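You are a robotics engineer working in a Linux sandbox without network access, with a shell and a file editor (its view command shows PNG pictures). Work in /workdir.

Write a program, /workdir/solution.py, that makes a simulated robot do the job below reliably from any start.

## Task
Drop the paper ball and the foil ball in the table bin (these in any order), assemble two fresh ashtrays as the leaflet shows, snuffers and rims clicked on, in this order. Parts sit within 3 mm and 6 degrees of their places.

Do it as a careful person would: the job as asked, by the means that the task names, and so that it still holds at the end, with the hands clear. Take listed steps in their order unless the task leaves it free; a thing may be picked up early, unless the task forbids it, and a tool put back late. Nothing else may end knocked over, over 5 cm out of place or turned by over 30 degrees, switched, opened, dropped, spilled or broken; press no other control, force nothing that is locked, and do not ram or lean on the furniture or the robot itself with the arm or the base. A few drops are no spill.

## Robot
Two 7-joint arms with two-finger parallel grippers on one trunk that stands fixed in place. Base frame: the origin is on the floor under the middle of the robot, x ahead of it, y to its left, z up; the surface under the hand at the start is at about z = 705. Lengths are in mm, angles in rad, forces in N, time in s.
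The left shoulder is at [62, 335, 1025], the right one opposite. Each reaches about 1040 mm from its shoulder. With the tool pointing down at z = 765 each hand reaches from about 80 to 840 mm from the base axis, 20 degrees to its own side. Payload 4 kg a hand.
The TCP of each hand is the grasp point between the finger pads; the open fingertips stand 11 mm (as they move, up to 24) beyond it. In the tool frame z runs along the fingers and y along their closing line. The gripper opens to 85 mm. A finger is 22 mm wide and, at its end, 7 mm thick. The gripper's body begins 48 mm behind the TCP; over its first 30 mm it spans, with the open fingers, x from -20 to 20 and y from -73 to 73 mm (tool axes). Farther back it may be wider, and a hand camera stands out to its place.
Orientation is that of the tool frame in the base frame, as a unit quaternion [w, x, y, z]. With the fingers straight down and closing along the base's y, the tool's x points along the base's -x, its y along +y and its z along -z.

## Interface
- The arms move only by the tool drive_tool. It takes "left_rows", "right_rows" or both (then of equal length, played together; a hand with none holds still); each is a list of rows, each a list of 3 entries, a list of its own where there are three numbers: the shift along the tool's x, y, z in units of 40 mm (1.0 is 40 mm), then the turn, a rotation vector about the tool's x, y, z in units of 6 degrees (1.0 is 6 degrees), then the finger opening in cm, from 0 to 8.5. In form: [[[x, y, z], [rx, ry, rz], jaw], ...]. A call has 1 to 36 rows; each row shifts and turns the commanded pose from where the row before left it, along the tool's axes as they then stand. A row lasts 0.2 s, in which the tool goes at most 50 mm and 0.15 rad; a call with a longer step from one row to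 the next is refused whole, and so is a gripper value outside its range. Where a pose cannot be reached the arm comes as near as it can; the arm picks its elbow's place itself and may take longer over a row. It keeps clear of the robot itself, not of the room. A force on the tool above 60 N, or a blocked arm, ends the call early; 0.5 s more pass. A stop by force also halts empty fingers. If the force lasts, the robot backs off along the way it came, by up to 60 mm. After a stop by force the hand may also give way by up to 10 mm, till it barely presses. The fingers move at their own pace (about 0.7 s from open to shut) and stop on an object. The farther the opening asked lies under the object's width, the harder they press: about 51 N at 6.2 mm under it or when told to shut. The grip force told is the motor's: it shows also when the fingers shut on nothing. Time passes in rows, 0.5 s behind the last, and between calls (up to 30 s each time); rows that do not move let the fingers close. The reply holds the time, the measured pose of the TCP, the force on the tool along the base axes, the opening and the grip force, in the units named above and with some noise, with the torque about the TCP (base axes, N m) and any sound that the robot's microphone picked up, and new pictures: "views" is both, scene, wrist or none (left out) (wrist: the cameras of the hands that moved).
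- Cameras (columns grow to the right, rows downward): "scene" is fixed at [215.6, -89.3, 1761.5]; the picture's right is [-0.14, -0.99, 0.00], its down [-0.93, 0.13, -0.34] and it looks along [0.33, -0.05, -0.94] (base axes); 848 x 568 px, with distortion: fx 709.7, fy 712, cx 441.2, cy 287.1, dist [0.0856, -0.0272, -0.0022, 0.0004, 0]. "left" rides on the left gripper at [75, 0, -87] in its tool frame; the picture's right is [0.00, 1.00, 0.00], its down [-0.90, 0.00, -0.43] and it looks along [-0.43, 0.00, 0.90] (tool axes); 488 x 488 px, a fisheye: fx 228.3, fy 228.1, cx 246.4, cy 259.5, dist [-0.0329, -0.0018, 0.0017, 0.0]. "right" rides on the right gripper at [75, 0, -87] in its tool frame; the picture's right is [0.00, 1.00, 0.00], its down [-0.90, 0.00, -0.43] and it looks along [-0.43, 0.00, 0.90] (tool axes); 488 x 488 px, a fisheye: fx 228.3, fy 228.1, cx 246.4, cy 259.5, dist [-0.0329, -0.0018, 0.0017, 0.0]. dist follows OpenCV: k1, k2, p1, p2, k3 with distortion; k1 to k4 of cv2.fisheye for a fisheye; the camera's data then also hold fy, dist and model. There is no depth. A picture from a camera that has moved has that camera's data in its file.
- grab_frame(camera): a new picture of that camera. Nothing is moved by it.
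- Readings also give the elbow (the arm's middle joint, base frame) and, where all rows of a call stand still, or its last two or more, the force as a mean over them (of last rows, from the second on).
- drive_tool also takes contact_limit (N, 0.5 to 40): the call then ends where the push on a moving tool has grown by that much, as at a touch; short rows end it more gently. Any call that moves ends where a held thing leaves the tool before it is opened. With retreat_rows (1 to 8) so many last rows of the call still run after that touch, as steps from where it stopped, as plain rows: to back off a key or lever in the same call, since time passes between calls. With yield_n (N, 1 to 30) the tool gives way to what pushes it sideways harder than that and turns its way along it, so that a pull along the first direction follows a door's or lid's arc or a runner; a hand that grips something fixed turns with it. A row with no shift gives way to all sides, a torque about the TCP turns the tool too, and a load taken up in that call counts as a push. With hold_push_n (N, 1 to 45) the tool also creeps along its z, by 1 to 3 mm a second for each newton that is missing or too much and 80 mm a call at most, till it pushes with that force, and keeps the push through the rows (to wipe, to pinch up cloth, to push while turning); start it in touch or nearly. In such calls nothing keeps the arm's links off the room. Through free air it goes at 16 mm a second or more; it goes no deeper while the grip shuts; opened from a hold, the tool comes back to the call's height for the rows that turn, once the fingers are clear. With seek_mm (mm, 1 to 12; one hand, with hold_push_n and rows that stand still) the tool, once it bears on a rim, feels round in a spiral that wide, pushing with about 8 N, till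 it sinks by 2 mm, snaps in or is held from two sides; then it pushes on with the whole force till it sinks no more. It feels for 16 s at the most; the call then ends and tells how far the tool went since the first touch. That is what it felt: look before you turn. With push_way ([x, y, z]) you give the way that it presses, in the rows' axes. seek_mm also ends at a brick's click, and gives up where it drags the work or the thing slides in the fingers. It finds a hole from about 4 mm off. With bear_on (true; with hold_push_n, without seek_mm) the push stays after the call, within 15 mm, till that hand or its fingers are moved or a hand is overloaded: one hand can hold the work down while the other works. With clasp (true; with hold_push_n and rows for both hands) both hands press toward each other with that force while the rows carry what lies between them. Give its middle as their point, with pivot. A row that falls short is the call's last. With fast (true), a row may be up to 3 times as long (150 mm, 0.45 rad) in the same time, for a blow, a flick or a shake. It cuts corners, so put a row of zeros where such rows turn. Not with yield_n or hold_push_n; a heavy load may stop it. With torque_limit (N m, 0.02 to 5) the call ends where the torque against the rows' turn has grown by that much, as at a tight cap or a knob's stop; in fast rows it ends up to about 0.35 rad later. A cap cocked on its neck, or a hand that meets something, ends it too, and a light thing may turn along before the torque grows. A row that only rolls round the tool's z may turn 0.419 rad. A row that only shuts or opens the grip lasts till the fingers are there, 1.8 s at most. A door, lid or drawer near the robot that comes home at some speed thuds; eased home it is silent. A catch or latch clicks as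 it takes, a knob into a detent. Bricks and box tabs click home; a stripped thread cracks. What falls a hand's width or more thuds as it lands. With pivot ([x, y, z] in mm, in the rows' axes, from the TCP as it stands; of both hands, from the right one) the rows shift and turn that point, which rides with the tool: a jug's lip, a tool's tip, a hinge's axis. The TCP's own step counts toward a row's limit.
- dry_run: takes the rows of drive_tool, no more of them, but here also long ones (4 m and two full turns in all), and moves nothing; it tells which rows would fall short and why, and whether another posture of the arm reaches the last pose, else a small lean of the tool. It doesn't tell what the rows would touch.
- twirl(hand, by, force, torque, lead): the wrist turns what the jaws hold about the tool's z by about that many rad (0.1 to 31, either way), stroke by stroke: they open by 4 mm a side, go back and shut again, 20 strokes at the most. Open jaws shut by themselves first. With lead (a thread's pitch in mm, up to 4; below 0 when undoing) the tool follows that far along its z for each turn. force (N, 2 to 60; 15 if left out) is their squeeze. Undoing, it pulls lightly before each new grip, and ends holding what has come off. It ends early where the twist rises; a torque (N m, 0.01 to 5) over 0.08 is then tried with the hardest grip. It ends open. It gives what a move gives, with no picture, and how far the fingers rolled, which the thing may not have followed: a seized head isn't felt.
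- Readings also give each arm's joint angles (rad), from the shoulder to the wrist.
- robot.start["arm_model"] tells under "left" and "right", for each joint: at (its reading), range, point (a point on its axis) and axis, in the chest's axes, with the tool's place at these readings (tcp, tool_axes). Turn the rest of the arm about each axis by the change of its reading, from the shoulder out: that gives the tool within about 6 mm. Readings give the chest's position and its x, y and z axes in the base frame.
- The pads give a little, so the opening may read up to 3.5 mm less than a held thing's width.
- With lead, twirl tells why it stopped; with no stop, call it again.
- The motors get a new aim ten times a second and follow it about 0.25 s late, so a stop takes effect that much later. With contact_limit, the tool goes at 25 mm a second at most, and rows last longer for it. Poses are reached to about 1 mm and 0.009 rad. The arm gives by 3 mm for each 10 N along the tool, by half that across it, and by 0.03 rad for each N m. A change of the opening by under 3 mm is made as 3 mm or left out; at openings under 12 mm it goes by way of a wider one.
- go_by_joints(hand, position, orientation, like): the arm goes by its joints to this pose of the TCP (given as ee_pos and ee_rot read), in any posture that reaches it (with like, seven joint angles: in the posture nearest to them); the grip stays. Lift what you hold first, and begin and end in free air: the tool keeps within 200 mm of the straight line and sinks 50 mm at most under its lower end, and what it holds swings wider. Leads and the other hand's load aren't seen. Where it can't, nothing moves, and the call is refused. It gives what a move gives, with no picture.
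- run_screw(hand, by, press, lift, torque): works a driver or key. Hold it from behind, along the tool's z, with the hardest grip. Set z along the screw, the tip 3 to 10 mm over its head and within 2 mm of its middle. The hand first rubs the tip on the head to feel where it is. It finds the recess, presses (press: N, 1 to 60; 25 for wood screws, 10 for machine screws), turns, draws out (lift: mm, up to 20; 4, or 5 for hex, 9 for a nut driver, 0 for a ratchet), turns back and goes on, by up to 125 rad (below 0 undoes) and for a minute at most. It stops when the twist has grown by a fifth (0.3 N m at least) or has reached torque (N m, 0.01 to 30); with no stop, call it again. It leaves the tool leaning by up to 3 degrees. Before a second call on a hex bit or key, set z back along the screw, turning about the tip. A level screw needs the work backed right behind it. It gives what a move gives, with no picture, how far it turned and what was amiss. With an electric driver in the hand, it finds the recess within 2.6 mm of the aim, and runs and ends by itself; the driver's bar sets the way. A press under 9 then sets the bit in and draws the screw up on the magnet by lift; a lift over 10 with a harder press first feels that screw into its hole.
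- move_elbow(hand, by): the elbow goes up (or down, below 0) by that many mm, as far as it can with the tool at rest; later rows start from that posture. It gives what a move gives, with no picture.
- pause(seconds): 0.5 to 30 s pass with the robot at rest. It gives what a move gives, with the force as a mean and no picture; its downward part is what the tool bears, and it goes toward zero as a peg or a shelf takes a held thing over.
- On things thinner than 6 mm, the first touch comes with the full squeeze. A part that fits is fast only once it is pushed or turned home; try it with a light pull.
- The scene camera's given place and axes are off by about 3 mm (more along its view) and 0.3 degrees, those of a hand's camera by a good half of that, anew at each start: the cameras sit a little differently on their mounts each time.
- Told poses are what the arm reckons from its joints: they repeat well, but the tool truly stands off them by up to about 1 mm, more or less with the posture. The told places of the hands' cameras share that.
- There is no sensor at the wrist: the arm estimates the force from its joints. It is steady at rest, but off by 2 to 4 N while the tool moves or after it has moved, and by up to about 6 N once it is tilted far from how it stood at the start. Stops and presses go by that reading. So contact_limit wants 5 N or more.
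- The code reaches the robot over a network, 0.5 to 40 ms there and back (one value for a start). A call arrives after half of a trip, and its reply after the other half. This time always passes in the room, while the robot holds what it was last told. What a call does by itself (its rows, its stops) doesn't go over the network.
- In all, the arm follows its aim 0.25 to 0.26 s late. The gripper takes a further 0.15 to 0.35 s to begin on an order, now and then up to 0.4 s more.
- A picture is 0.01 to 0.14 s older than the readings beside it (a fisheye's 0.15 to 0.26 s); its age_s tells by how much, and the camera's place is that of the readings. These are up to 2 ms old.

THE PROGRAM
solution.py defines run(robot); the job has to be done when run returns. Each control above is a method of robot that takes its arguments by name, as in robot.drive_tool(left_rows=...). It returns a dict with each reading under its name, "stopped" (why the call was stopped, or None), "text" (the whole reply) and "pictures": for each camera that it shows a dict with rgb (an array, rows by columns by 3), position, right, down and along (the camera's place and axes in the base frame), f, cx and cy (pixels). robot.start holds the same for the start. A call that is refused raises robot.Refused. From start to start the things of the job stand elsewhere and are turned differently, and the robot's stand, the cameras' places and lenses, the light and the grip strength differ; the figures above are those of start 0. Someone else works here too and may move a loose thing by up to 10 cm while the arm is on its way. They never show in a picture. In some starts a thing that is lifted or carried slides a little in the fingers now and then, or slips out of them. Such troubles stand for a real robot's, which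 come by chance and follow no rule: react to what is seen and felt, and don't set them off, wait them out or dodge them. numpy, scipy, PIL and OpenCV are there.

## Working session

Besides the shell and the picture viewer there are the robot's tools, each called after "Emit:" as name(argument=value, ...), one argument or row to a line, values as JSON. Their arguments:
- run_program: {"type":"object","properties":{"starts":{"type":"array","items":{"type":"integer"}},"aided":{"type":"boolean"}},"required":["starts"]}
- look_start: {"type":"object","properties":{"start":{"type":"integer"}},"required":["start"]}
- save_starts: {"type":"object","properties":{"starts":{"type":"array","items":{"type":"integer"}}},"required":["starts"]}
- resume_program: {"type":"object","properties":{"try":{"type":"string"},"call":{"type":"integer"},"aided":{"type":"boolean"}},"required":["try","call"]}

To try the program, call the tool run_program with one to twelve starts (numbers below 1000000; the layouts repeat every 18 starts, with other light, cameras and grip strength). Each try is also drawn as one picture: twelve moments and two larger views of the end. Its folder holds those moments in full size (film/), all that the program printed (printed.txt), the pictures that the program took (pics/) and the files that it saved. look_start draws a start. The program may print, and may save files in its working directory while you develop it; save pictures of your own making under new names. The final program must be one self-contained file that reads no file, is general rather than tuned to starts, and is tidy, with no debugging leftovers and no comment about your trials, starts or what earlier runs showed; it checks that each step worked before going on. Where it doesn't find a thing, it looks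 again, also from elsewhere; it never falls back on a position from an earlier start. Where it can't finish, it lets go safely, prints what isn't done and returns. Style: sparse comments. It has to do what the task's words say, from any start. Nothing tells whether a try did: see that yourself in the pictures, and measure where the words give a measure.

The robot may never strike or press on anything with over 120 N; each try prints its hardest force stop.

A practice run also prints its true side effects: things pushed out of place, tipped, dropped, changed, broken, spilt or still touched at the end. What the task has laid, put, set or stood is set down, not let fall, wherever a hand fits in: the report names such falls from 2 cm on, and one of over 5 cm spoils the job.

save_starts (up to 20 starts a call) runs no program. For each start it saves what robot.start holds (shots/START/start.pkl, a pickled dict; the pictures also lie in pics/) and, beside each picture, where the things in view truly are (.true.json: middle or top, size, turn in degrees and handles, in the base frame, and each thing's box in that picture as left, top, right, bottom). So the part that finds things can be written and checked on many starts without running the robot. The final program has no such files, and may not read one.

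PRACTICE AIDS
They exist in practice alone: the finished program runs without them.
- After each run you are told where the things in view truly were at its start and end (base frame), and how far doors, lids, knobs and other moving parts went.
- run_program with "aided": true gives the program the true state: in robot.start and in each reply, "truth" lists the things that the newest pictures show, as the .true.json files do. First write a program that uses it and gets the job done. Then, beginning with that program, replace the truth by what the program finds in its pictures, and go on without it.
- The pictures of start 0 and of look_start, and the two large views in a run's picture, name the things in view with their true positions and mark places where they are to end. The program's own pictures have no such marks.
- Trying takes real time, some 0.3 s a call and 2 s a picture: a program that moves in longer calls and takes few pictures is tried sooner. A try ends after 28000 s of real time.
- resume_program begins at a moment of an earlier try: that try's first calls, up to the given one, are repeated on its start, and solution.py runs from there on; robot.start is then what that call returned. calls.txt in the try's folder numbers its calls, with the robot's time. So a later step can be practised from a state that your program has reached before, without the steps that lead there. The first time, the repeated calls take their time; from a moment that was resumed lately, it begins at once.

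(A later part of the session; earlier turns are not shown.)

```bash
cd /workdir/dev && cat p1_shapes.py p2_vision.py
```

```text
"""Bin the two balls, then build two ashtrays on the stand as the leaflet shows."""
from collections import namedtuple
from contextlib import suppress
from copy import copy
from itertools import product

import cv2
import numpy as np
from scipy.optimize import least_squares
from scipy.spatial.transform import Rotation

TABLE = 705.0
BOARD = TABLE + 8
SEAT = TABLE + 16
RING_PITCH = 112.0
UP = np.array([0.0, 0.0, 1.0])

# Round things. outer, bore: (radius, height) corners of the outline;
# solid: (inner radius, outer radius, top) of the tubes that a hand must miss.
Shape = namedtuple('Shape', 'colour foot outer bore solid')
BALL = [(12.8 * np.cos(a), 11.5 + 11.8 * np.sin(a)) for a in np.linspace(-1.35, 1.35, 9)]
SHAPES = {
    'dish': Shape('steel', BOARD, [(44.2, 1), (44.3, 34)], [], [(41, 44, 34), (0, 44, 4)]),
    'liner': Shape('black', BOARD, [(36.4, 16)], [(5.7, 37)], [(36, 40, 16), (0, 40, 3), (0, 6, 37)]),
    'grate': Shape('steel', BOARD, [(40.2, 1.5), (40.2, 3)], [], [(0, 40, 3), (0, 11, 14)]),
    'snuffer': Shape('brass', BOARD, [(9.8, 18)], [], [(0, 9.8, 18)]),
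    'lying snuffer': Shape('gold', TABLE, [(9.8, 0), (9.8, 18)], [], [(0, 9.8, 18)]),
    'rim': Shape('steel', BOARD, [(47.6, 0), (47.6, 13)], [(28.4, 15)], [(27.5, 47.5, 15)]),
    'ring': Shape('brass', SEAT, [(49.5, 7)], [(44.9, 6)], [(44.5, 49.5, 7)]),
    'seated dish': Shape('steel', SEAT, [(44.2, 8), (44.2, 34)], [], [(41, 44, 34)]),
    'post': Shape('black', SEAT + 34, [(6.2, 0), (6, 7)], [], [(0, 6, 7)]),
    'bin': Shape('dark', TABLE, [(53, 100)], [], [(0, 56, 100)]),
    'tray': Shape('steel', TABLE, [(60, 2), (62.5, 24)], [], [(58, 62.5, 24), (0, 60, 4)]),
    'bowl': Shape('steel', TABLE, [(74, 2), (77.5, 38)], [], [(72, 77.5, 38), (0, 74, 4)]),
    'foil ball': Shape('gold', TABLE + 2, BALL, [], [(0, 13, 23)]),
    'paper ball': Shape('steel', TABLE + 2, BALL, [], [(0, 13, 23)]),
}
WIDE = ('dish', 'liner', 'grate', 'rim')


def unit(v):
    return v / (np.linalg.norm(v, axis=-1, keepdims=True) + 1e-12)


def turn(rotvec):
    return Rotation.from_rotvec(rotvec).as_matrix()


def swing(a, b):
    """The least rotation that takes direction a to direction b."""
    n = np.cross(a, b)
    if np.linalg.norm(n) < 1e-9:
        n = np.cross(a, [0.6, 0.64, 0.48]) * 1e-9
    return turn(unit(n) * np.arctan2(np.linalg.norm(n), np.dot(a, b)))


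def heading(angle):
    return np.stack([np.cos(angle), np.sin(angle), np.zeros_like(angle)], -1)


def circle(n):
    return heading(np.arange(n) * 2 * np.pi / n)


def bearing(v):
    return np.arctan2(v[1], v[0])


def wrap(angle, period=2 * np.pi):
    return (angle + period / 2) % period - period / 2


def apart(a, b):
    return np.linalg.norm(np.asarray(a)[..., :2] - np.asarray(b)[..., :2], axis=-1)


def degrees_between(a, b):
    return np.degrees(np.arccos(np.clip(np.dot(a, b), -1, 1)))


def at_height(p, z):
    return np.array([p[0], p[1], z], float)


def ramp(x, low, high):
    return np.clip((x - low) / (high - low), 0, 1)


class Thing:
    """A round thing: the middle of its foot, its axis, and the way to a notch or hole that marks its turn."""

    def __init__(self, kind, foot, axis=UP, score=0.0, mark=np.zeros(3)):
        self.kind, self.shape, self.score, self.mark = kind, SHAPES[kind], score, mark
        self.foot, self.axis = np.array(foot, float), unit(np.array(axis, float))
        self.radius = max(s[1] for s in self.shape.solid)
        self.height = max(s[2] for s in self.shape.solid)
        self.frame = swing(UP, self.axis)
        self.middle = self.foot + self.axis * self.height / 2
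        self.tilt = degrees_between(self.axis, UP)

    def place(self, local):
        return self.foot + local @ self.frame.T

    def moved(self, rot, shift):
        return Thing(self.kind, rot @ self.foot + shift, rot @ self.axis, self.score, rot @ self.mark)

    def distance(self, points, origin=None):
        """From the points to the thing. Seen from an origin, all that lies beyond a wall counts as solid."""
        d = points - self.foot
        z = d @ self.axis
        r = np.sqrt(np.maximum((d * d).sum(-1) - z * z, 0))
        gaps = []
        for r0, r1, top in self.shape.solid:
            side = np.maximum(r - r1, r0 - r) if r0 else r - r1
            if origin is not None:
                side = r0 - r if apart(origin, self.middle) < r0 else r - r1
            gaps.append(corner_gap(side, np.maximum(z - top, -z)))
        return np.min(gaps, 0)

    def hull(self, n=24):
        around = circle(n)
        return np.concatenate([around * r + UP * z for r, z in self.shape.outer])

    def cage(self):
        return self.place(np.concatenate([circle(24) * self.radius * k + UP * z
                                          for k in (0.3, 0.65, 1) for z in (0, self.height)]))


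class Stand:
    """The stand; angle points along it, from the left ring to the right one."""

    def __init__(self, centre, angle, score=0.0):
        self.middle, self.angle, self.score = at_height(centre, SEAT), angle, score
        self.rings = [Thing('ring', self.middle + k * RING_PITCH / 2 * heading(angle)) for k in (-1, 1)]

    def distance(self, points):
        d = (points - self.middle) @ turn(UP * self.angle)
        plate = corner_gap(corner_gap(np.abs(d[..., 0]) - 113, np.abs(d[..., 1]) - 57), d[..., 2])
        return np.min([plate] + [ring.distance(points) for ring in self.rings], 0)


class Bounds:
    """The room that the hands keep to: before the leaning leaflet, and near the work to either side."""

    def __init__(self, back, middle):
        self.back, self.middle = back, middle

    def distance(self, points):
        x, y, z = np.moveaxis(points, -1, 0)
        return np.minimum(self.back + 0.15 * (z - TABLE) - x, 600 - np.abs(y - self.middle))


def corner_gap(a, b):
    return np.hypot(np.maximum(a, 0), np.maximum(b, 0)) + np.minimum(np.maximum(a, b), 0)


def tip_reach(opening):
    return float(np.interp(opening, [0, 20, 30, 45, 65, 85], [23.7, 23.8, 23.2, 21.5, 17.4, 11]))


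def hand_blocks(opening):
    """The hand in its tool frame, as blocks between two rectangles (x0, x1, y0, y1, z); the pads first."""
    e, h = tip_reach(opening), opening / 2
    finger = [((-11, 11, h, h + 7.5, e), (-11, 11, h, h + 7.5, e - 38)),
              ((-9, 9, h + 7, h + 12, e - 7), (-11, 11, h + 7, h + 13, e - 38)),
              ((-14, 14, h, h + 14, e - 38), (-14, 14, h, h + 29, e - 45)),
              ((-14, 14, h + 18, h + 29, e - 45), (-14, 14, 55, 66 + h / 5, -63 - h / 3)),
              ((-19, 19, h, h + 12, e - 48), (-20, 20, 6, 20, -80))]
    blocks = [[(x0, x1, s * y0, s * y1, z) for x0, x1, y0, y1, z in b] for b in finger for s in (1, -1)]
    return blocks + [((-20, 20, -25, 25, -48), (-20, 20, -42, 42, -80)),
                     ((-32, 32, -38, 38, -96), (-40, 40, -40, 40, -180)),
                     ((-45, 45, -45, 45, -180), (-45, 45, -45, 45, -310)),
                     ((-57, -33, -17, 17, -80), (-57, -33, -17, 17, -120)),
                     ((62, 84, -16, 16, -80), (72, 97, -16, 16, -104)),
                     ((35, 78, -46, 46, -145), (35, 78, -46, 46, -178))]


def block_points(block, spacing):
    a, b = np.array(block, float)
    sizes = (a[1] - a[0], abs(a[3] - a[2]), np.abs(a - b).max())
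    u, v, w = (g.ravel() for g in np.meshgrid(*[np.linspace(0, 1, 2 + int(s / spacing)) for s in sizes]))
    r = a + w[:, None] * (b - a)
    return np.stack([r[:, 0] + u * (r[:, 1] - r[:, 0]), r[:, 2] + v * (r[:, 3] - r[:, 2]), -r[:, 4]], 1)


# ---------------------------------------------------------------- pictures

def white_of(rgb):
    pixels = cv2.blur(rgb, (5, 5)).reshape(-1, 3).astype(np.float32)
    pixels = pixels[pixels.max(1) < 245]
    return np.median(pixels[pixels[:, 2] >= np.percentile(pixels[:, 2], 92)], 0)


def yellowness(c):
    warm = (c[..., 0] + c[..., 1]) / 2
    return (warm - c[..., 2]) / (warm + c[..., 2] + 0.06)


def greenness(c):
    return (c[..., 1] - c[..., 0]) / (c[..., 1] + c[..., 0] + 0.06)


def tint(c):
    return np.hypot(yellowness(c), greenness(c))


def likeness(c, colour):
    """0 to 1: how well white-balanced colours c match a material."""
    if colour in ('brass', 'gold'):
        return ramp(yellowness(c), 0.24, 0.34)
    if colour == 'dark':
        return 1 - ramp(c[..., 1], 0.1, 0.14)
    if colour == 'felt':
        return ramp(greenness(c), 0.06, 0.12) * ramp(-yellowness(c), -0.2, -0.1)
    if colour == 'steel':
        return (1 - ramp(tint(c), 0.065, 0.115)) * ramp(c[..., 2], 0.22, 0.34)
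    return (1 - ramp(tint(c + 0.04), 0.06, 0.1)) * (1 - ramp(c[..., 1], 0.38, 0.56))


def contrast(c, kind):
    """A value that falls outward across the outline of a thing of that kind."""
    colour = SHAPES[kind].colour
    if colour == 'brass':
        return (c[..., 0] + c[..., 1]) / 2 - 0.8 * c[..., 2]
    if colour == 'gold':
        return np.minimum(yellowness(c), 0.42) + 0.15 * (c[..., 0] - 1.4 * c[..., 2])
    if colour == 'steel':
        return c[..., 2]
    if colour == 'dark':
        return -np.minimum(c[..., 1], 0.25)
    return -0.3 * np.log(np.minimum(c.mean(-1), 0.32) + 0.03)


class View:
    """A white-balanced picture of a hand camera, with the hand and its load masked."""

    def __init__(self, picture, white, mount, pose, opening):
        self.picture = picture
        image = picture['rgb'].astype(np.float32) / white
        light = image.mean(-1, keepdims=True)
        self.image = light + cv2.GaussianBlur(image - light, (0, 0), 1.0)
        self.remount(mount)
        v, u = np.indices(image.shape[:2])
        self.clear = (np.hypot(u - picture['cx'], v - picture['cy']) < min(u.shape) / 2 - 8).astype(np.uint8)
        for block in hand_blocks(opening)[:11]:
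            self.hide(pose.position + block_points(block, 15) @ pose.rot.T)
        self.past_fingers = self.clear.copy()

    def hide(self, points):
        hull = cv2.convexHull(self.project(points).round().astype(np.int32))
        cv2.fillConvexPoly(self.clear, hull, 0)
        cv2.polylines(self.clear, [hull], True, 0, 6)

    def remount(self, mount):
        told = np.array([self.picture[k] for k in ('right', 'down', 'along')], float)
        self.position = np.array(self.picture['position'], float) + mount[:3] @ told
        self.axes = turn(mount[3:]) @ told

    def from_hand(self, pose):
        """The view in the frame of the hand, with its load in sight."""
        view = copy(self)
        view.clear = self.past_fingers
        view.position, view.axes = (self.position - pose.position) @ pose.rot, self.axes @ pose.rot
        return view

    def project(self, points):
        pic, k = self.picture, self.picture['dist']
        x, y, z = np.moveaxis((points - self.position) @ self.axes.T, -1, 0)
        r = np.hypot(x, y) + 1e-9
        t = np.arctan2(r, z)
        s = t * (1 + t * t * (k[0] + t * t * (k[1] + t * t * (k[2] + t * t * k[3])))) / r
        return np.stack([pic['cx'] + pic['f'] * x * s, pic['cy'] + pic.get('fy', pic['f']) * y * s], -1)

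    def pixels(self, uv):
        """Colours at a 2-D array of picture points, and whether the view there is free."""
        uv = np.ascontiguousarray(uv, np.float32)
        return (np.maximum(cv2.remap(self.image, uv, None, cv2.INTER_CUBIC), 0),
                cv2.remap(self.clear, uv, None, cv2.INTER_NEAREST) > 0)

    def sample(self, points):
        return self.pixels(self.project(points))

    def plan(self, centre, half, step):
        """The level plane through centre as a map: its points, colours and free mask."""
        g = np.arange(-int(half / step), int(half / step) + 1) * step
        points = centre + np.stack(np.broadcast_arrays(g[:, None], g[None, :], 0.0), -1)
        return (points,) + self.sample(points)

    def polar(self, thing, radii, height, n=72):
        around = circle(n)
        return self.sample(thing.place(np.array(radii, float)[:, None, None] * around + UP * height))

    def share(self, thing, radii, height, colour):
        colours, free = self.polar(thing, radii, height)
        return likeness(colours, colour)[free].mean() if free.any() else 0.0


def outline(view, thing):
    """Points of the thing (own frame) on its outline in the view, with their outward picture normals."""
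    n = 96 if thing.radius > 20 else 40
    corners = thing.hull(n)
    uv = view.project(thing.place(corners))
    order = cv2.convexHull(uv.astype(np.float32), returnPoints=False)[:, 0]
    order = np.append(order, order[0])
    run = np.append(0, np.cumsum(np.linalg.norm(np.diff(uv[order], axis=0), axis=1)))
    marks = np.linspace(0, run[-1], n, endpoint=False)
    loops = [(np.stack([np.interp(marks, run, c) for c in corners[order].T], 1), 1)]
    if thing.shape.bore:
        eye = (view.position - thing.foot) @ thing.frame
        r, z = np.array(thing.shape.bore, float).T
        around = circle(64 if r[0] > 20 else 24)
        k = np.argmin((r - (around @ eye)[:, None]) / np.maximum(eye[2] - z, 1), 1)
        loops.append((around * r[k, None] + UP * z[k, None], -1))
    normals = []
    for points, sense in loops:
        uv = view.project(thing.place(points))
        normal = unit(np.roll(uv, -1, 0) - np.roll(uv, 1, 0))[:, ::-1] * [1, -1]
        normals.append(normal * sense * np.sign((normal * (uv - uv.mean(0))).sum()))
    return np.concatenate([p for p, _ in loops]), np.concatenate(normals)


def find_edges(view, thing, window):
    """Edges near the outline: own-frame points, normals, picture points, and how many were in free view."""
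    local, normal = outline(view, thing)
    uv = view.project(thing.place(local))
    offsets = np.arange(-window - 2, window + 2.1, 0.5)
    line = uv[:, None] + offsets[None, :, None] * normal[:, None]
    tangent = normal[:, None, ::-1] * [1, -1]
    strips = [view.pixels(line + k * tangent) for k in (-1.2, 0, 1.2)]
    value = contrast(np.mean([s[0] for s in strips], 0), thing.kind)
    value = cv2.GaussianBlur(value, (7, 1), 1.2)
    fall = np.where(strips[1][1][:, 2:-2], value[:, :-4] - value[:, 4:], 0)
    offsets = offsets[2:-2]
    peak = (fall[:, 1:-1] >= fall[:, :-2]) & (fall[:, 1:-1] > fall[:, 2:]) & (fall[:, 1:-1] > 0.03)
    merit = np.sqrt(np.abs(fall[:, 1:-1])) * peak * np.exp(-0.5 * (offsets[1:-1] / window) ** 2)
    i, k = np.arange(len(uv)), merit.argmax(1) + 1
    a, b, c = fall[i, k - 1], fall[i, k], fall[i, k + 1]
    shift = offsets[k] + 0.25 * (c - a) / np.maximum(2 * b - a - c, 1e-6)
    free = view.pixels(uv[None])[1][0]
    good = free & peak.any(1)
    return local[good], normal[good], (uv + shift[:, None] * normal)[good], max(free.sum(), 0.6 * len(uv))


def fit(views, start, slack=(10, 10, 5), lean=0.15, windows=(6, 4, 2.5, 2)):
    """Fit the thing's outline to the views. slack (mm) and lean (rad) tie it to start."""
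    spread = np.array([*slack, *np.broadcast_to(lean, 2)], float)

    def posed(q):
        rot = turn(start.frame[:, :2] @ q[3:])
        return rot, start.middle + q[:3] - rot @ start.middle

    q, score = np.zeros(5), 0.0
    for window in windows:
        rot, shift = posed(q)
        thing = start.moved(rot, shift)
        edges = [find_edges(v, thing, window) for v in views]
        if sum(len(e[0]) for e in edges) < 10:
            return Thing(start.kind, start.foot, start.axis, 0.0, start.mark)
        points = [(thing.place(e[0]) - shift) @ rot for e in edges]

        def misses(q):
            rot, shift = posed(q)
            return np.concatenate([((v.project(p @ rot.T + shift) - e[2]) * e[1]).sum(1)
                                   for v, p, e in zip(views, points, edges)])

        miss = misses(q)
        slope = np.stack([(misses(q + d) - miss) / d.sum() for d in np.diag([0.05] * 3 + [1e-3] * 2)], 1)
        step = np.zeros(5)
        for _ in range(5):
            weight = 1 / (1 + ((miss + slope @ step) / (0.25 * window)) ** 2)
            step = -np.linalg.solve(slope.T @ (slope * weight[:, None]) + np.diag(spread ** -2),
                                    slope.T @ (weight * miss) + q / spread ** 2)
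        q = q + step
        score = (np.abs(miss + slope @ step) < 0.9).sum() / sum(e[3] for e in edges)
    thing = start.moved(*posed(q))
    thing.score = score
    return thing


def calibrate(views, stand):
    """The hand camera's offset on its mount, from views of the stand's rings from several sides."""
    spread = np.array([2, 2, 3, 0.003, 0.003, 0.003])

    def apply(q):
        for view in views:
            view.remount(q[:6] * spread)
        return Stand(q[6:8], q[8])

    def misses(q, edges):
        now = apply(q).rings
        return np.concatenate([((v.project(now[i].place(e[0])) - e[2]) * e[1]).sum(1)
                               for v, i, e in edges] + [q[:6] * 0.4] * 25)

    q = np.concatenate([np.zeros(6), stand.middle[:2], [stand.angle]])
    edges = [(v, i, find_edges(v, fit([v], r, (5, 5, 3), 0.01, (8, 5, 3, 2)), 2))
             for v in views for i, r in enumerate(stand.rings)]
    q = least_squares(misses, q, args=(edges,), loss='soft_l1', f_scale=0.5).x
    return q[:6] * spread, Stand(q[6:8], q[8], np.mean(np.abs(misses(q, edges)) < 0.9))


def peaks(score, floor, spacing, most):
    top = cv2.dilate(score, np.ones((spacing, spacing), np.uint8))
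    i, j = np.nonzero((score >= top) & (score > floor))
    return [(i[k], j[k]) for k in np.argsort(-score[i, j])[:most]]


def disc_mean(values, inner, outer):
    g = np.arange(-int(outer), int(outer) + 1)
    r = np.hypot(g[:, None], g[None, :])
    kernel = ((r >= inner) & (r <= outer)).astype(np.float32)
    return cv2.filter2D(values.astype(np.float32), -1, kernel / kernel.sum(), borderType=cv2.BORDER_CONSTANT)


def roundness(value, free, radius):
    """How much of a circle of that radius (in map cells) runs along an outward fall of value."""
    value = cv2.GaussianBlur(value, (0, 0), 1.0)
    slopes = np.gradient(value)
    size = np.hypot(*slopes) + 0.008
    g = np.arange(-int(radius) - 3, int(radius) + 4, dtype=np.float32)
    ways = np.meshgrid(g, g, indexing='ij')
    r = np.hypot(*ways) + 1e-6
    band = np.exp(-0.5 * ((r - radius) / 0.8) ** 2)
    return -sum(cv2.filter2D(s * free / size, -1, band * w / r / band.sum(), borderType=cv2.BORDER_CONSTANT)
                for s, w in zip(slopes, ways))


def hole_pattern(view, grate):
    """How plainly the grate's two circles of holes show, and the way along its line of four holes."""
    waves = []
    for radius, count in ((19, 8), (30.7, 14)):
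        colours, free = view.polar(grate, [radius - 1.5, radius, radius + 1.5], 2.5, 168)
        value, free = np.log(colours[..., 2].mean(0) + 0.1), free.all(0)
        if free.mean() < 0.3:
            return 0.0, grate.mark
        phase = np.exp(1j * count * np.arange(168) * 2 * np.pi / 168)
        waves.append(-((value - value[free].mean()) * phase)[free].mean())
    angles = np.radians(np.arange(-90, 90, 0.25))
    match = [(w * np.exp(-1j * n * angles)).real for w, n in zip(waves, (8, 14))]
    best = np.argmax(match[0] / (abs(waves[0]) + 1e-6) + match[1] / (abs(waves[1]) + 1e-6))
    return min(m[best] for m in match), grate.frame @ heading(angles[best])


def notch_pattern(view, rim):
    """How plainly the rim's three notches show, and the way to one of them."""
    colours, free = view.polar(rim, np.arange(31.0, 44.1, 2.0), 14.5, 720)
    free = free.all(0)
    if free.mean() < 0.3:
        return 0.0, rim.mark
    value = np.log(np.tile(colours.mean(-1), 3) + 0.1)
    fine = np.abs(cv2.GaussianBlur(value, (7, 1), 1.5) - cv2.GaussianBlur(value, (31, 1), 6))
    busy = cv2.blur(np.sqrt(fine.mean(0, keepdims=True)), (31, 1))[0, 720:1440]
    busy = (busy - np.median(busy[free])) * free
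    score = busy.reshape(3, 240).sum(0) / np.maximum(free.reshape(3, 240).sum(0), 1.5)
    steps = np.arange(240)
    weight = np.maximum(score - 0.5 * score.max(), 0) * (np.abs(wrap(steps - score.argmax(), 240)) < 30)
    return score.max(), rim.frame @ heading(np.angle((weight * np.exp(2j * np.pi * steps / 240)).sum()) / 3)


def read_mark(view, thing):
    """Read the turn of a grate or rim from the view, where it shows."""
    if thing.kind in ('grate', 'rim'):
        plain, mark = hole_pattern(view, thing) if thing.kind == 'grate' else notch_pattern(view, thing)
        if plain > 0.025:
            thing.mark = mark
    return thing


def looks_right(view, thing):
    """0 to 1: how well the surface inside the outline fits the kind."""
    kind, top = thing.kind, thing.shape.outer[-1]
    if kind == 'ring':
        colours, free = view.polar(thing, [47.2], 7)
        return ramp(yellowness(colours), 0.15, 0.25)[free].mean() if free.any() else 0.0
    if kind == 'grate':
        return view.share(thing, [25, 37], 3, 'steel') * ramp(hole_pattern(view, thing)[0], 0.02, 0.07)
    if kind == 'rim':
        return (view.share(thing, [32, 37, 42], 14, 'steel') * ramp(notch_pattern(view, thing)[0], 0.01, 0.03)
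                * (1.15 - 0.3 * view.share(thing, [8, 16, 22], 14, 'steel')))
    if kind == 'seated dish':
        return ramp(view.share(thing, [42], 34, 'steel'), 0.2, 0.6)
    return view.share(thing, np.linspace(0.15, 0.85, 8) * top[0], top[1], thing.shape.colour) ** 2


def find_round(view, kind, centre, half, foot=None, most=3):
    shape = SHAPES[kind]
    foot = shape.foot if foot is None else foot
    (radius, top), step = shape.outer[-1], 2.0
    points, colours, free = view.plan(at_height(centre, foot + top), half + radius, step)
    score = roundness(contrast(colours, kind), free, radius / step)
    inner = shape.bore[0][0] / step if shape.bore else 0
    filled = disc_mean(likeness(colours, shape.colour) * free, inner, radius / step)
    score *= ramp(filled, 0.05, 0.25) if kind in ('ring', 'seated dish') else ramp(filled, 0.3, 0.7)
    found = []
    for i, j in peaks(score, 0.25, 21, most + 3) + [(len(score) // 2,) * 2]:
        start = Thing(kind, at_height(points[i, j], foot))
        level = kind not in WIDE
        thing = fit([view], start, (10, 10, 1 if level else 3), 0.005 if level else 0.08)
        thing.score *= looks_right(view, thing)
        if thing.score > 0.45 and all(apart(thing.foot, t.foot) > radius for t in found):
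            found.append(thing)
    return sorted(found, key=lambda t: -t.score)[:most]


def find_askew(view, kind, prop):
    """Parts of that kind that lie on, or lean against, what stands at prop."""
    rests = ((8, 18, -0.45), (15, 34, -0.1), (30, 36, 0), (25, 40, 0.25), (40, 30, 0.55), (25, 16, 0.35),
             (45, 18, 0.85), (58, 16, 0.7), (72, 12, 0.55), (55, 8, 0.3), (80, 0, 0.3))  # outward, upward, tilt
    found = []
    for way, (out, up, tilt) in product(circle(24), rests):
        start = Thing(kind, prop + out * way + up * UP, np.cos(tilt) * UP + np.sin(tilt) * way)
        start = fit([view], start, windows=(12, 7))
        if start.score > 0.15:
            found.append(fit([view], start))
            found[-1].score *= looks_right(view, found[-1])
    return [t for t in found if t.score > 0.55]


def stripes(value, weight):
    """How much a map is striped (0 to 1), and the bearing along which the stripes run."""
    gx, gy = np.gradient(cv2.GaussianBlur(value, (0, 0), 1.2))
    slope = gx + 1j * gy
    total = (weight * slope ** 2 / (np.abs(slope) + 1e-6) ** 0.5).sum()
    return abs(total) / ((weight * np.abs(slope) ** 1.5).sum() + 1e-9), np.angle(-total) / 2


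def around_cells(values, radius, n):
    """For each cell of the map, the values of n cells round it."""
    return np.stack([np.roll(values, np.round(-radius * way[:2]).astype(int), (0, 1)) for way in circle(n)])


def gold_thing(view, point, foil):
    """Tell whether a small golden blob is an upright snuffer, a lying one or, if that may be, the foil ball."""
    ray = (point - view.position) / (point - view.position)[2]

    def fitted(kind, foot, axis=UP):
        return fit([view], Thing(kind, foot, axis), (6, 6, 0.1), 0.002, (5, 3, 2))

    cap = fitted('snuffer', point + 8 * ray - 18 * UP)
    hole, face = (np.median(view.polar(cap, r, 18, 24)[0][..., 0]) for r in ([1, 2, 3], [7.5, 8.5]))
    if hole < 0.65 * face and cap.score > 0.75:
        return cap
    points, colours, free = view.plan(point, 9, 0.5)
    striped, angle = stripes(np.log(colours.mean(-1) + 0.1), free * (apart(points, point) < 6.5))
    ball = fitted('foil ball', point - 11.5 * UP)
    deep = np.percentile(yellowness(colours)[apart(points, point) < 9], 80)
    if foil and 2 * (deep - 0.63) + view.share(ball, [11], 11.5, 'gold') - 0.75 > max(striped - 0.6, 0):
        return ball
    return fitted('lying snuffer', point - 9 * heading(angle), heading(angle))


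def find_gold(view, centre, half, foil=True):
    points, colours, free = view.plan(centre, half + 20, 1.5)
    gold = ramp(yellowness(colours), 0.28, 0.38)
    glints = cv2.morphologyEx(gold, cv2.MORPH_CLOSE, np.ones((9, 9))) * (colours[..., 0] > 0.8)
    gold = np.maximum(gold, glints)
    inside = around_cells(disc_mean(gold * free, 0, 2), 4.6, 8)
    beyond = np.sort(around_cells(disc_mean(np.maximum(gold, ~free), 0, 1.5), 14, 16), 0)
    score = (inside.min(0) + inside.mean(0)) / 2 + 0.1 * disc_mean(gold, 0, 10) - beyond[-5:].mean(0)
    found = []
    for i, j in peaks(score, 0.35, 15, 5):
        found.append(gold_thing(view, points[i, j], foil))
        found[-1].score = 0.5 + score[i, j] / 2
    return [t for t in found if apart(t.middle, centre) < half]


def upside_down(view, snuffer):
    """Whether a standing snuffer, seen from above, shows the wide bore of its foot."""
    snuffer = fit([view], snuffer, (6, 6, 15), 0.002, (4, 2.5, 2))
    bore, face = np.log(view.polar(snuffer, [6.2, 8], 18, 48)[0][..., 0] + 0.02)
    return np.median(np.abs(bore - face)) > 0.16


def narrow_bore(view, snuffer):
    """Higher where the end of a lying snuffer that faces the view is its top; nan if it is hidden."""
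    snuffer = fit([view], snuffer, (3, 3, 1), 0.05, (4, 2.5, 2))
    if snuffer.score < 0.35 or view.share(snuffer, [2, 4, 6], 18, 'gold') < 0.75:
        return np.nan
    colours = view.polar(snuffer, np.arange(3, 9.1, 0.5), 18, 48)[0]
    edges = np.abs(np.diff(np.log(colours.mean(-1) + 0.1), axis=0)).mean(1) + 1e-6
    red, green, _ = np.log(colours[3:8] + 0.01).mean((0, 1))  # a bore in brass looks redder than its face
    return 0.05 * np.log(edges[1:5].mean() / edges[7:11].mean()) + green - red


def find_paper(view, centre, half, least=0.3):
    """Pale, crumpled blobs with a sharp round outline."""
    points, colours, free = view.plan(centre, half + 20, 1.0)
    light = np.log(colours.mean(-1) + 0.1)
    gx, gy = np.gradient(cv2.GaussianBlur(light, (0, 0), 0.9) - cv2.GaussianBlur(light, (0, 0), 3))
    grain = (gx + 1j * gy) ** 2 / (gx * gx + gy * gy + 0.005 ** 2)
    grain = around_cells(disc_mean(grain.real, 0, 3) + 1j * disc_mean(grain.imag, 0, 3), 13, 12)
    arcs = (grain * np.exp(-4j * np.pi * np.arange(12) / 12)[:, None, None]).real
    (xx, xy), (_, yy) = np.gradient(gx), np.gradient(gy)
    crumple = np.log(np.abs(np.abs(xx + yy) - np.hypot(xx - yy, 2 * xy)) + 0.001)
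    pale = likeness(colours, 'steel') * free
    stands_out = disc_mean(crumple, 0, 9) - disc_mean(crumple, 17, 24) + 0.6 * (1 - disc_mean(pale, 17, 24))
    pale = ramp(disc_mean(pale, 0, 11), 0.6, 0.9)
    score, middle = 2.5 * np.sort(arcs, 0)[:8].mean(0) * pale, disc_mean(crumple, 0, 15) + pale
    found = []
    for i, j in peaks(score * (stands_out > 0.3), least, 21, 8):
        near = apart(points, points[i, j]) < 14
        foot = points[near][middle[near].argmax()] - 11.5 * UP
        found.append(Thing('paper ball', foot, score=score[i, j] * ramp(stands_out[i, j], 0.2, 0.8)))
    return [t for t in found if t.score > least]


def shows_in_bin(view, tub, kind):
    points, colours, _ = view.plan(tub.foot + 15 * UP, 60, 1.0)
    value = colours[..., 0] - colours[..., 2]
    if kind == 'paper ball':
        value = colours[..., 2] * (cv2.dilate(cv2.blur(value, (3, 3)), np.ones((9, 9))) < 0.1)
    blob = disc_mean(value, 0, 9)[apart(points, tub.foot) < 43]
    return blob.max() > 1.6 * np.median(blob) + 0.012


class Felt:
    """The green boards as one view shows them."""

    def __init__(self, view):
        self.points, colours, free = view.plan(at_height(view.position, BOARD), 220, 2.0)
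        felt = cv2.medianBlur(((likeness(colours, 'felt') > 0.3) & free).astype(np.uint8), 5)
        for patch in cv2.findContours(felt, cv2.RETR_EXTERNAL, cv2.CHAIN_APPROX_SIMPLE)[0]:
            if cv2.contourArea(patch) < 150:
                cv2.drawContours(felt, [patch], -1, 0, -1)
        felt = cv2.morphologyEx(felt, cv2.MORPH_CLOSE, np.ones((19, 19), np.uint8))
        self.inside, self.outside = (2 * np.minimum(cv2.distanceTransform(m, cv2.DIST_L2, 5), 250)
                                     for m in (felt, 1 - felt))

    def free_spots(self, radius):
        """Places with room for a thing of that radius, and some to spare."""
        return self.points[::8, ::8][self.inside[::8, ::8] > np.clip(0.7 * self.inside.max(), radius, radius + 25)]

    def distance(self, points):
        cells = np.clip(np.round((points - self.points[0, 0]) / 2).astype(int), 0, len(self.points) - 1)
        return corner_gap(self.outside[cells[..., 0], cells[..., 1]] - 6, points[..., 2] - BOARD)
```

```bash
cd /workdir/dev && cat p3_hands.py p4_table.py
```

```text
# ---------------------------------------------------------------- hands

# The hand frame is the tool frame flipped: x toward the camera, y the closing line, z toward the wrist.
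Pose = namedtuple('Pose', 'position rot')
FLIP = np.array([1.0, -1.0, -1.0])
CAMERA = np.array([75.0, 0.0, 87.0])
UPPER_ARM, FOREARM, WRIST = 421.0, 314.0, 310.0


class Mishap(Exception):
    """A step went wrong, but may be tried again."""


class Stuck(Exception):
    """The job can't go on."""


def attitude(yaw, lean=np.zeros(3)):
    """Fingers down and the camera toward yaw, then turned by the rotation vector lean."""
    return turn(lean) @ turn(UP * yaw)


def shifted(pose, by):
    return Pose(pose.position + by, pose.rot)


def in_hand(thing, pose):
    return thing.moved(pose.rot.T, -pose.rot.T @ pose.position)


class Hand:
    def __init__(self, robot, side):
        self.robot, self.side = robot, side
        self.sign = 1 if side == 'left' else -1
        self.shoulder = np.array([62.0, 335.0 * self.sign, 1025.0])
        self.white = white_of(robot.start['pictures'][side]['rgb'])
        self.mount = np.zeros(6)
        self.jaw, self.load, self.misfits, self.clicked = 85.0, None, 0, False
        self.chosen, self.failed = [], []
        self.read(robot.start)

    def read(self, reply):
        w, x, y, z = reply[self.side + '_ee_rot']
        rot = Rotation.from_quat([x, y, z, w]).as_matrix() * FLIP
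        self.pose = Pose(np.array(reply[self.side + '_ee_pos'], float), rot)
        self.width, self.squeeze = reply[self.side + '_grip_width'], reply[self.side + '_grip_force']
        self.joints = reply[self.side + '_joint angles']
        self.clicked |= any(sound in str(reply.get('heard')) for sound in ('snap', 'click'))
        return reply.get('stopped')

    def azimuth(self, position):
        return bearing(position - self.shoulder)

    def angles(self, pose):
        """Lean and yaw of a pose, the yaw unwound so that the last joint stays in its range."""
        lean = swing(UP, pose.rot[:, 2])
        ahead = self.azimuth(pose.position)
        return Rotation.from_matrix(lean).as_rotvec(), ahead + wrap(bearing(lean.T @ pose.rot[:, 0]) - ahead)

    def strain(self, pose):
        """A cost that grows toward the ends of the reach and of the wrist's joints, with the elbow up."""
        arm = pose.position + WRIST * pose.rot[:, 2] - self.shoulder
        reach = np.linalg.norm(arm)
        corner = np.arccos(np.clip((reach ** 2 + FOREARM ** 2 - UPPER_ARM ** 2) / (2 * reach * FOREARM), -1, 1))
        forearm = Rotation.from_euler('ZY', [bearing(arm), corner - np.arcsin(arm[2] / reach)]).as_matrix()
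        back, aside, bent = pose.rot[:, 2] @ forearm
        hinge = pose.rot.T @ forearm @ [0, abs(bent) + 0.05, -aside]
        roll = self.angles(pose)[1] - self.azimuth(pose.position)
        roll = abs(roll + wrap(np.arctan2(hinge[0], hinge[1]) - roll))
        flipping = min(3 * abs(aside), 0.6 * abs(aside) - bent)
        beyond = np.maximum([roll - 2.3, back - 0.25, flipping], 0).sum()
        return max(reach - 705, 300 - reach, 0) + 0.5 * roll ** 2 + 100 * beyond

    def path(self, poses, step, swivel=0.14):
        path = [poses[0]]
        for start, goal in zip(poses, poses[1:]):
            a, b = (np.hstack([pose.position, *self.angles(pose)]) for pose in (start, goal))
            d = b - a
            n = int(max(np.linalg.norm(d[:3]) / step, (np.linalg.norm(d[3:6]) + abs(d[6])) / swivel)) + 1
            path += [Pose(c[:3], attitude(c[6], c[3:6])) for c in np.linspace(a, b, n + 1)[1:]]
        return path

    def rows(self, poses, step, swivel=0.14):
        path = self.path([self.pose, *poses], step, swivel)
        return [[(FLIP * (a.rot.T @ (b.position - a.position)) / 40).tolist(),
                 (FLIP * np.degrees(Rotation.from_matrix(a.rot.T @ b.rot).as_rotvec()) / 6).tolist(),
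                 self.jaw / 10] for a, b in zip(path, path[1:])]

    def drive(self, rows, **options):
        """Play the rows; tell whether they were stopped."""
        return any(self.read(self.robot.drive_tool(**{self.side + '_rows': rows[k:k + 36]}, **options))
                   for k in range(0, len(rows), 36))

    def rest(self, rows=1, **options):
        return self.drive([[[0, 0, 0], [0, 0, 0], self.jaw / 10]] * rows, **options)

    def grip(self, opening):
        self.jaw = float(np.clip(opening, 0, 85))
        self.rest(3)

    def move(self, *poses, within=4.0):
        for _ in range(3):
            stopped = self.drive(self.rows(poses, 30 if self.load else 45))
            if self.load and not self.pinches():
                raise Mishap('the %s slipped out' % self.load.kind)
            if stopped:
                raise Mishap('a move was stopped')
            poses = poses[-1:]
            miss = np.linalg.norm(self.pose.position - poses[0].position)
            if miss < within:
                break
        if miss > 8 or Rotation.from_matrix(self.pose.rot.T @ poses[0].rot).magnitude() > 0.06:
            raise Mishap('a pose is out of reach')

    def feel(self, pose, step=2.0, limit=6.0):
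        """Go toward the pose as far as the first touch; tell whether there was one."""
        return self.drive(self.rows([pose], step), contact_limit=limit)

    def rise(self, by):
        self.move(shifted(self.pose, UP * by))

    def back_off(self, by):
        self.drive(self.rows([shifted(self.pose, UP * by)], 15))

    def look(self):
        self.rest()
        picture = self.robot.grab_frame(camera=self.side)['pictures'][self.side]
        view = View(picture, self.white, self.mount, self.pose, self.width)
        if self.load:
            view.hide(self.held().cage())
        return view

    def take(self, thing):
        self.load, self.misfits = in_hand(thing, self.pose), 0

    def held(self):
        return self.load.moved(self.pose.rot, self.pose.position)

    def bulk(self, opening, spacing, more=()):
        """Points on the hand and between its fingertips, and the extra room that each wants."""
        blocks = hand_blocks(opening)
        sweep = np.linspace([0, -opening / 2, 0], [0, opening / 2, 0], 30) - tip_reach(opening) * UP
        groups = [(block_points(b, spacing), 0) for b in blocks[:4]] + [(block_points(b, 16), 8) for b in blocks[4:]]
        groups += [(points, 0) for points in (sweep - [11, 0, 0], sweep, sweep + [11, 0, 0], *more)]
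        return np.concatenate([g for g, _ in groups]), np.concatenate([[room] * len(g) for g, room in groups])

    def laden(self):
        return self.bulk(max(self.jaw, self.width), 12, [self.load.cage()] if self.load else [])

    def pinches(self):
        return self.width > 2 and self.squeeze > 3

    def cramped(self):
        return not self.load and self.pose.rot[2, 2] > 0.97 and abs(wrap(self.joints[4])) > 1.2

    def unfold(self):
        """Go, with an empty hand, to a posture in which the wrist can roll far either way."""
        if self.pose.position[2] < 950:
            self.rise(950 - self.pose.position[2])
        for x, z in ((380, 1000), (440, 1050), (340, 1080)):
            with suppress(self.robot.Refused):
                self.read(self.robot.go_by_joints(hand=self.side, position=[x, 55 + 425 * self.sign, z],
                                                  orientation=[0, 1, 0, 0], like=[0, 0.5, 0, 1.5, 0, 1.2, 0]))
                return
# ---------------------------------------------------------------- the table

# offset: of the fingers from the axis; tips: their height over the foot; opening, squeeze, width: of the
# jaws before, asked and holding; entry, inside, rest: the foot's height as it meets the work, once it is
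# surely led by it, and as it sits; period: of its pattern.
Part = namedtuple('Part', 'offset tips opening squeeze width entry inside rest period')
PARTS = {
    'dish': Part(41.8, 13, 24, 0, 4.1, SEAT + 7, SEAT + 4.5, SEAT, None),
    'liner': Part(0, 20, 30, 0, 11.9, SEAT + 34, SEAT + 20, SEAT + 4, None),
    'grate': Part(0, 4.5, 40, 12, 20.7, SEAT + 41, SEAT + 27, SEAT + 20, np.pi),
    'snuffer': Part(0, 4, 40, 10, 18.6, SEAT + 41, SEAT + 38.3, SEAT + 35.3, None),
    'rim': Part(36.8, 6, 30, 10, 20.4, SEAT + 52, SEAT + 32.5, SEAT + 29, 2 * np.pi / 3),
}
BALLS = ('foil ball', 'paper ball')
CLICKING = ('snuffer', 'rim')
GOLDEN = ('foil ball', 'snuffer', 'lying snuffer')
YAWS = np.radians(np.arange(0, 360, 10))
LEAN = np.radians(35)  # as far as a low hand can lean toward its camera


def cheapest(options, more):
    """The best of (cost, item) options, counting the further cost more(item) only where it can matter."""
    best = (np.inf, None)
    for cost, item in sorted(options, key=lambda option: option[0]):
        if cost >= best[0]:
            break
        best = min(best, (cost + more(item), item), key=lambda option: option[0])
    return best


def clash(a, b):
    """Whether two findings can't both be true."""
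    small, big = sorted((a, b), key=lambda t: t.radius)
    if small.radius < 20 < big.radius and big.kind != 'bin':
        if small.kind in GOLDEN or small.score > {'tray': 0, 'grate': 0.9, 'rim': 0.9}.get(big.kind, 0.65):
            return False
    return apart(a.middle, b.middle) < 0.8 * (a.radius + b.radius)


class Table:
    """What has been seen on the table, and how a hand gets about over it."""

    def __init__(self):
        self.things, self.tried = [], []
        self.stand = self.felt = self.bounds = None
        self.built = {'left': [], 'right': []}

    def seat(self, side, z=SEAT):
        return at_height(self.stand.rings[side == 'right'].foot, z)

    def stacks(self):
        return [Thing(kind, self.seat(side, PARTS[kind].rest)) for side in self.built for kind in self.built[side]]

    def obstacles(self, skip=None):
        return [o for o in [self.stand, self.felt, self.bounds] + self.things + self.stacks()
                if o and o is not skip]

    def support(self, thing):
        """The height of what lies under a small thing."""
        column = at_height(thing.middle, 0) + UP * np.arange(SEAT + 42, TABLE, -1.0)[:, None]
        gaps = np.min([o.distance(column) for o in self.obstacles(thing) if o is not self.bounds], 0)
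        return column[gaps < 0.1, 2].max(initial=TABLE)

    def settle(self, thing):
        """Correct a small thing's place so that it rests on what is under it, inside any wall round it."""
        self.forget(thing)
        for o in self.things:
            wall, way = o.shape.solid[0][0], at_height(o.foot - thing.middle, 0)
            gap = wall - np.linalg.norm(way)
            if 0 < gap < thing.radius:
                thing = thing.moved(np.eye(3), (thing.radius - gap) * unit(way))
        half = thing.radius if thing.tilt > 45 else thing.height / 2
        self.things.append(thing.moved(np.eye(3), (self.support(thing) + half - thing.middle[2]) * UP))
        return self.things[-1]

    def in_sight(self, thing, view):
        line = np.linspace(thing.middle, view.position, 40)[4:]
        return all(o.distance(line).min() > 6 for o in self.things if o is not thing)

    def crowding(self, poses, bulk, room, skip=None):
        points = np.concatenate([pose.position + bulk[0] @ pose.rot.T for pose in poses])
        wanted = room + np.tile(bulk[1], len(poses))
        total = 0.0
        for o in self.obstacles(skip):
            near, weight = slice(None), 1.0
            if not isinstance(o, Thing):
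                gaps = o.distance(points)
            elif min(apart(o.middle, pose.position) for pose in poses) < 300:
                near, weight = points[:, 2] < o.middle[2] + o.height + 40, 0.3 if o.kind in BALLS else 1.0
                gaps = o.distance(points[near], skip and skip.middle)
            else:
                continue
            total += weight * ((wanted[near] - gaps).max(initial=0) + 6 * min(-gaps.min(initial=0), 2))
        return total

    def choose(self, hand, options, bulk, room, skip=None):
        """The cost and the pose of the best of (cost, pose) options; those like one that failed come dearer."""
        def effort(pose):
            unlike = [apart(pose.position, p.position) / 40 + np.linalg.norm(pose.rot - p.rot) for p in hand.failed]
            return (hand.strain(pose) + 0.3 * abs(hand.angles(pose)[1] - yaw)
                    + sum(8 * max(1 - d, 0) for d in unlike))

        yaw = hand.angles(hand.pose)[1]
        cost, pose = cheapest([(cost + effort(pose), pose) for cost, pose in options],
                              lambda pose: 3 * self.crowding([pose, shifted(pose, 25 * UP)], bulk, room, skip))
        hand.chosen = [pose]
        return cost, pose

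    def travel(self, hand, goal, within=4.0):
        """Go up, across and down to the goal, no higher than needed."""
        bulk, ends = hand.laden(), (hand.pose, goal)
        low = TABLE + 42 - min((bulk[0] @ pose.rot[2]).min() for pose in ends)
        ways = []
        for z in range(0, 160, 12):
            way = [shifted(pose, UP * max(low + z - pose.position[2], 0)) for pose in ends]
            ways.append((0.02 * z + 0.3 * max(map(hand.strain, [*ends, *hand.path(way, 60, 0.4)])), way))
        _, way = cheapest(ways, lambda way: self.crowding(hand.path(way, 30, 0.3), bulk, 10))
        hand.move(*way, goal, within=within)

    def look_down(self, hand, point, height, rots=None):
        """A view from above the point, from that height over the table if there is room."""
        if not hand.load:
            hand.jaw = 85.0
        options = [(cost + 0.06 * lift, Pose(at_height(point, TABLE + height + lift) - rot @ CAMERA, rot))
                   for cost, rot in rots or attitudes(hand, point) for lift in (0, 10, 20, 35, 50, 70, 95)]
        _, pose = self.choose(hand, options, hand.laden(), 10)
        self.travel(hand, pose)
        if hand.cramped():
            hand.unfold()
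            self.travel(hand, pose)
        return hand.look()

    def remember(self, thing):
        rivals = [t for t in self.things if clash(t, thing)]
        known = any(t.kind == thing.kind and apart(t.foot, thing.foot) < 12 and 1.5 > t.score > thing.score + 0.25
                    for t in rivals)
        if known or any(clash(t, thing) for t in self.stacks()):
            return
        if all(t.kind == thing.kind or t.radius < 20 or thing.radius > 20 and t.score < thing.score for t in rivals):
            self.things = [t for t in self.things if t not in rivals] + [thing]

    def expect(self, thing):
        """Note where a thing should be, so that it is looked for there first."""
        self.things.append(Thing(thing.kind, thing.foot, thing.axis, score=2.0))

    def forget(self, thing):
        self.things = [t for t in self.things if t is not thing]

    def note(self, view):
        """Remember all that the view shows."""
        centre, half = at_height(view.position, TABLE + 14), 0.8 * (view.position[2] - TABLE)
        self.felt = Felt(view)
        self.things = [t for t in self.things if t.kind not in BALLS or apart(t.middle, centre) > 50]
        for kind in ('bin', 'bowl', 'tray', *WIDE):
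            for thing in find_round(view, kind, centre, half):
                if apart(thing.middle, centre) < half + thing.radius / 2:
                    self.remember(thing)
        for thing in self.small_things(view, centre, half):
            if apart(thing.middle, centre) < half:
                self.remember(thing)

    def note_askew(self, view, guess):
        """Remember a part that has come down on something near the guess."""
        props = [t.foot for t in self.stand.rings + self.things if apart(t.foot, guess.foot) < 125]
        fitted = [t.foot for t in self.stacks() if t.kind == guess.kind]
        for thing in (t for prop in props for t in find_askew(view, guess.kind, prop)):
            rivals = [t for t in self.things if t.kind == thing.kind and clash(t, thing)]
            if all(t.score < thing.score for t in rivals) and all(apart(thing.foot, p) > 15 for p in fitted):
                self.things = [t for t in self.things if t not in rivals] + [thing]

    def small_things(self, view, centre, half):
        if not self.stacks():
            return find_paper(view, centre, half)[::-1] + find_gold(view, centre, half)
        found = find_gold(view, centre, half, foil=False)
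        for side, built in self.built.items():
            if built[-1:] == ['grate']:
                seat = self.seat(side, SEAT + 28)
                found = [t for t in found if apart(t.middle, seat) > 52] + find_gold(view, seat, 36, foil=False)
        return found

    def reachable(self, hand, kinds):
        """The things of these kinds that the hand gets to without coming near the other hand."""
        return [t for t in self.things if t.kind in kinds and apart(t.foot, hand.shoulder) < 960
                and hand.sign * (self.stand.middle[1] - t.foot[1]) < (220 if t.kind in BALLS else 110)]

    def best(self, hand, kinds):
        def merit(t):
            score = t.score - 0.1 * sum(apart(t.middle, p) < 12 for p in self.tried if t.kind != 'bin')
            if t.kind == 'paper ball':
                return score - 0.2 + 0.5 * any(o.kind == 'tray' and apart(o.foot, t.foot) < 52 for o in self.things)
            return score

        return max((t for t in self.reachable(hand, kinds) if merit(t) > 0.5), key=merit, default=None)

    def locate(self, hand, kinds, height=185):
        """Find a thing of these kinds; give it with a close view from above."""
        spots = [self.stand.middle + [x, y * hand.sign, 0] for x in (-80, 40, 160, 260)
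                 for y in (-190, -50, 90, 240, 390)]
        spots = [spot for spot in spots if apart(spot, hand.shoulder) < 960]
        start, examined = hand.pose.position, []
        for _ in range(45):
            guess = self.best(hand, kinds)
            doubtful = [t.middle for t in self.reachable(hand, GOLDEN if kinds[0] in GOLDEN else kinds)
                        if all(apart(t.middle, p) > 15 for p in examined)]
            if guess:
                view = self.look_down(hand, guess.middle, height)
                self.forget(guess)
                self.note(view)
                if guess.kind in WIDE and all(t.score < 0.8 for t in self.reachable(hand, kinds)):
                    self.note_askew(view, guess)
                thing = self.best(hand, kinds)
                if thing and apart(thing.middle, guess.middle) < 15:
                    self.tried.append(thing.middle)
                    return thing, view
            elif spots:
                spots.sort(key=lambda spot: apart(spot, start))
                self.note(self.look_down(hand, spots.pop(0), 250))
            elif doubtful:
                examined.append(min(doubtful, key=lambda spot: apart(spot, start)))
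                self.note(self.look_down(hand, examined[-1], 170))
            else:
                self.tried = []
        raise Stuck('the %s was not found' % kinds[0])

    def landmark(self, side):
        built = self.built[side]
        return ('rim', SEAT + 28) if 'rim' in built else ('seated dish' if built else 'ring', SEAT)

    def see_stand(self, view):
        """Find the stand by its rings, or by what sits in them."""
        def sightings(side):
            kind, z = self.landmark(side)
            found = find_round(view, kind, view.position, 0.9 * (view.position[2] - TABLE), z)
            if self.stand:
                found.append(fit([view], Thing(kind, self.seat(side, z)), (10, 10, 1), 0.005))
            return [t for t in found if t.score > 0.5]

        angle, play = (self.stand.angle, 0.6) if self.stand else (-np.pi / 2, np.pi / 2)
        pairs = [Stand((a.foot + b.foot) / 2, bearing(b.foot - a.foot), a.score + b.score)
                 for a, b in product(*map(sightings, self.built)) if abs(apart(a.foot, b.foot) - RING_PITCH) < 4]
        pairs = [stand for stand in pairs if abs(wrap(stand.angle - angle)) < play]
        if pairs:
            self.stand = max(pairs, key=lambda stand: stand.score)
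        return bool(pairs)

    def find_stand(self, hand):
        last = self.stand or Stand([480, 0], -np.pi / 2)
        rots = [(cost + 10 * abs(rot[:, 0] @ heading(last.angle)), rot) for cost, rot in attitudes(hand, last.middle)]
        for x, y in ((0, 0), (0, 90), (-80, 0), (80, 0), (0, -90), (-60, 180), (60, -160)):
            if self.see_stand(self.look_down(hand, last.middle + [x, y * hand.sign, 0], 260, rots)):
                return
        raise Stuck('the stand was not found')

    def tune_camera(self, hand):
        for _ in range(3):
            ahead = hand.azimuth(self.stand.middle)
            views = []
            for yaw, height in ((ahead - 2.0, 175), (ahead, 215), (ahead + 2.0, 175)):
                views.append(self.look_down(hand, self.stand.middle + 40 * heading(yaw), height, [(0, attitude(yaw))]))
            mount, stand = calibrate(views, self.stand)
            if stand.score > 0.8 and np.abs(mount[:3]).max() < 8:
                hand.mount, self.stand = mount, stand
                return
            self.find_stand(hand)

    def survey(self, hand, x, y, height=290):
        self.note(self.look_down(hand, self.stand.middle + [x, y, 0], height))

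    def park(self, hand):
        y = self.stand.middle[1] if self.stand else 0
        self.travel(hand, Pose(np.array([400, y + 420 * hand.sign, 900.0]), attitude(0.0)))


def attitudes(hand, point):
    """(cost, rotation) of a hand that points down, or leans so as to reach farther."""
    across = np.cross(heading(hand.azimuth(point)), UP)
    return [(8 * lean, attitude(yaw, across * lean)) for yaw in YAWS for lean in (0, 0.15, 0.3, 0.45, 0.7)]
```

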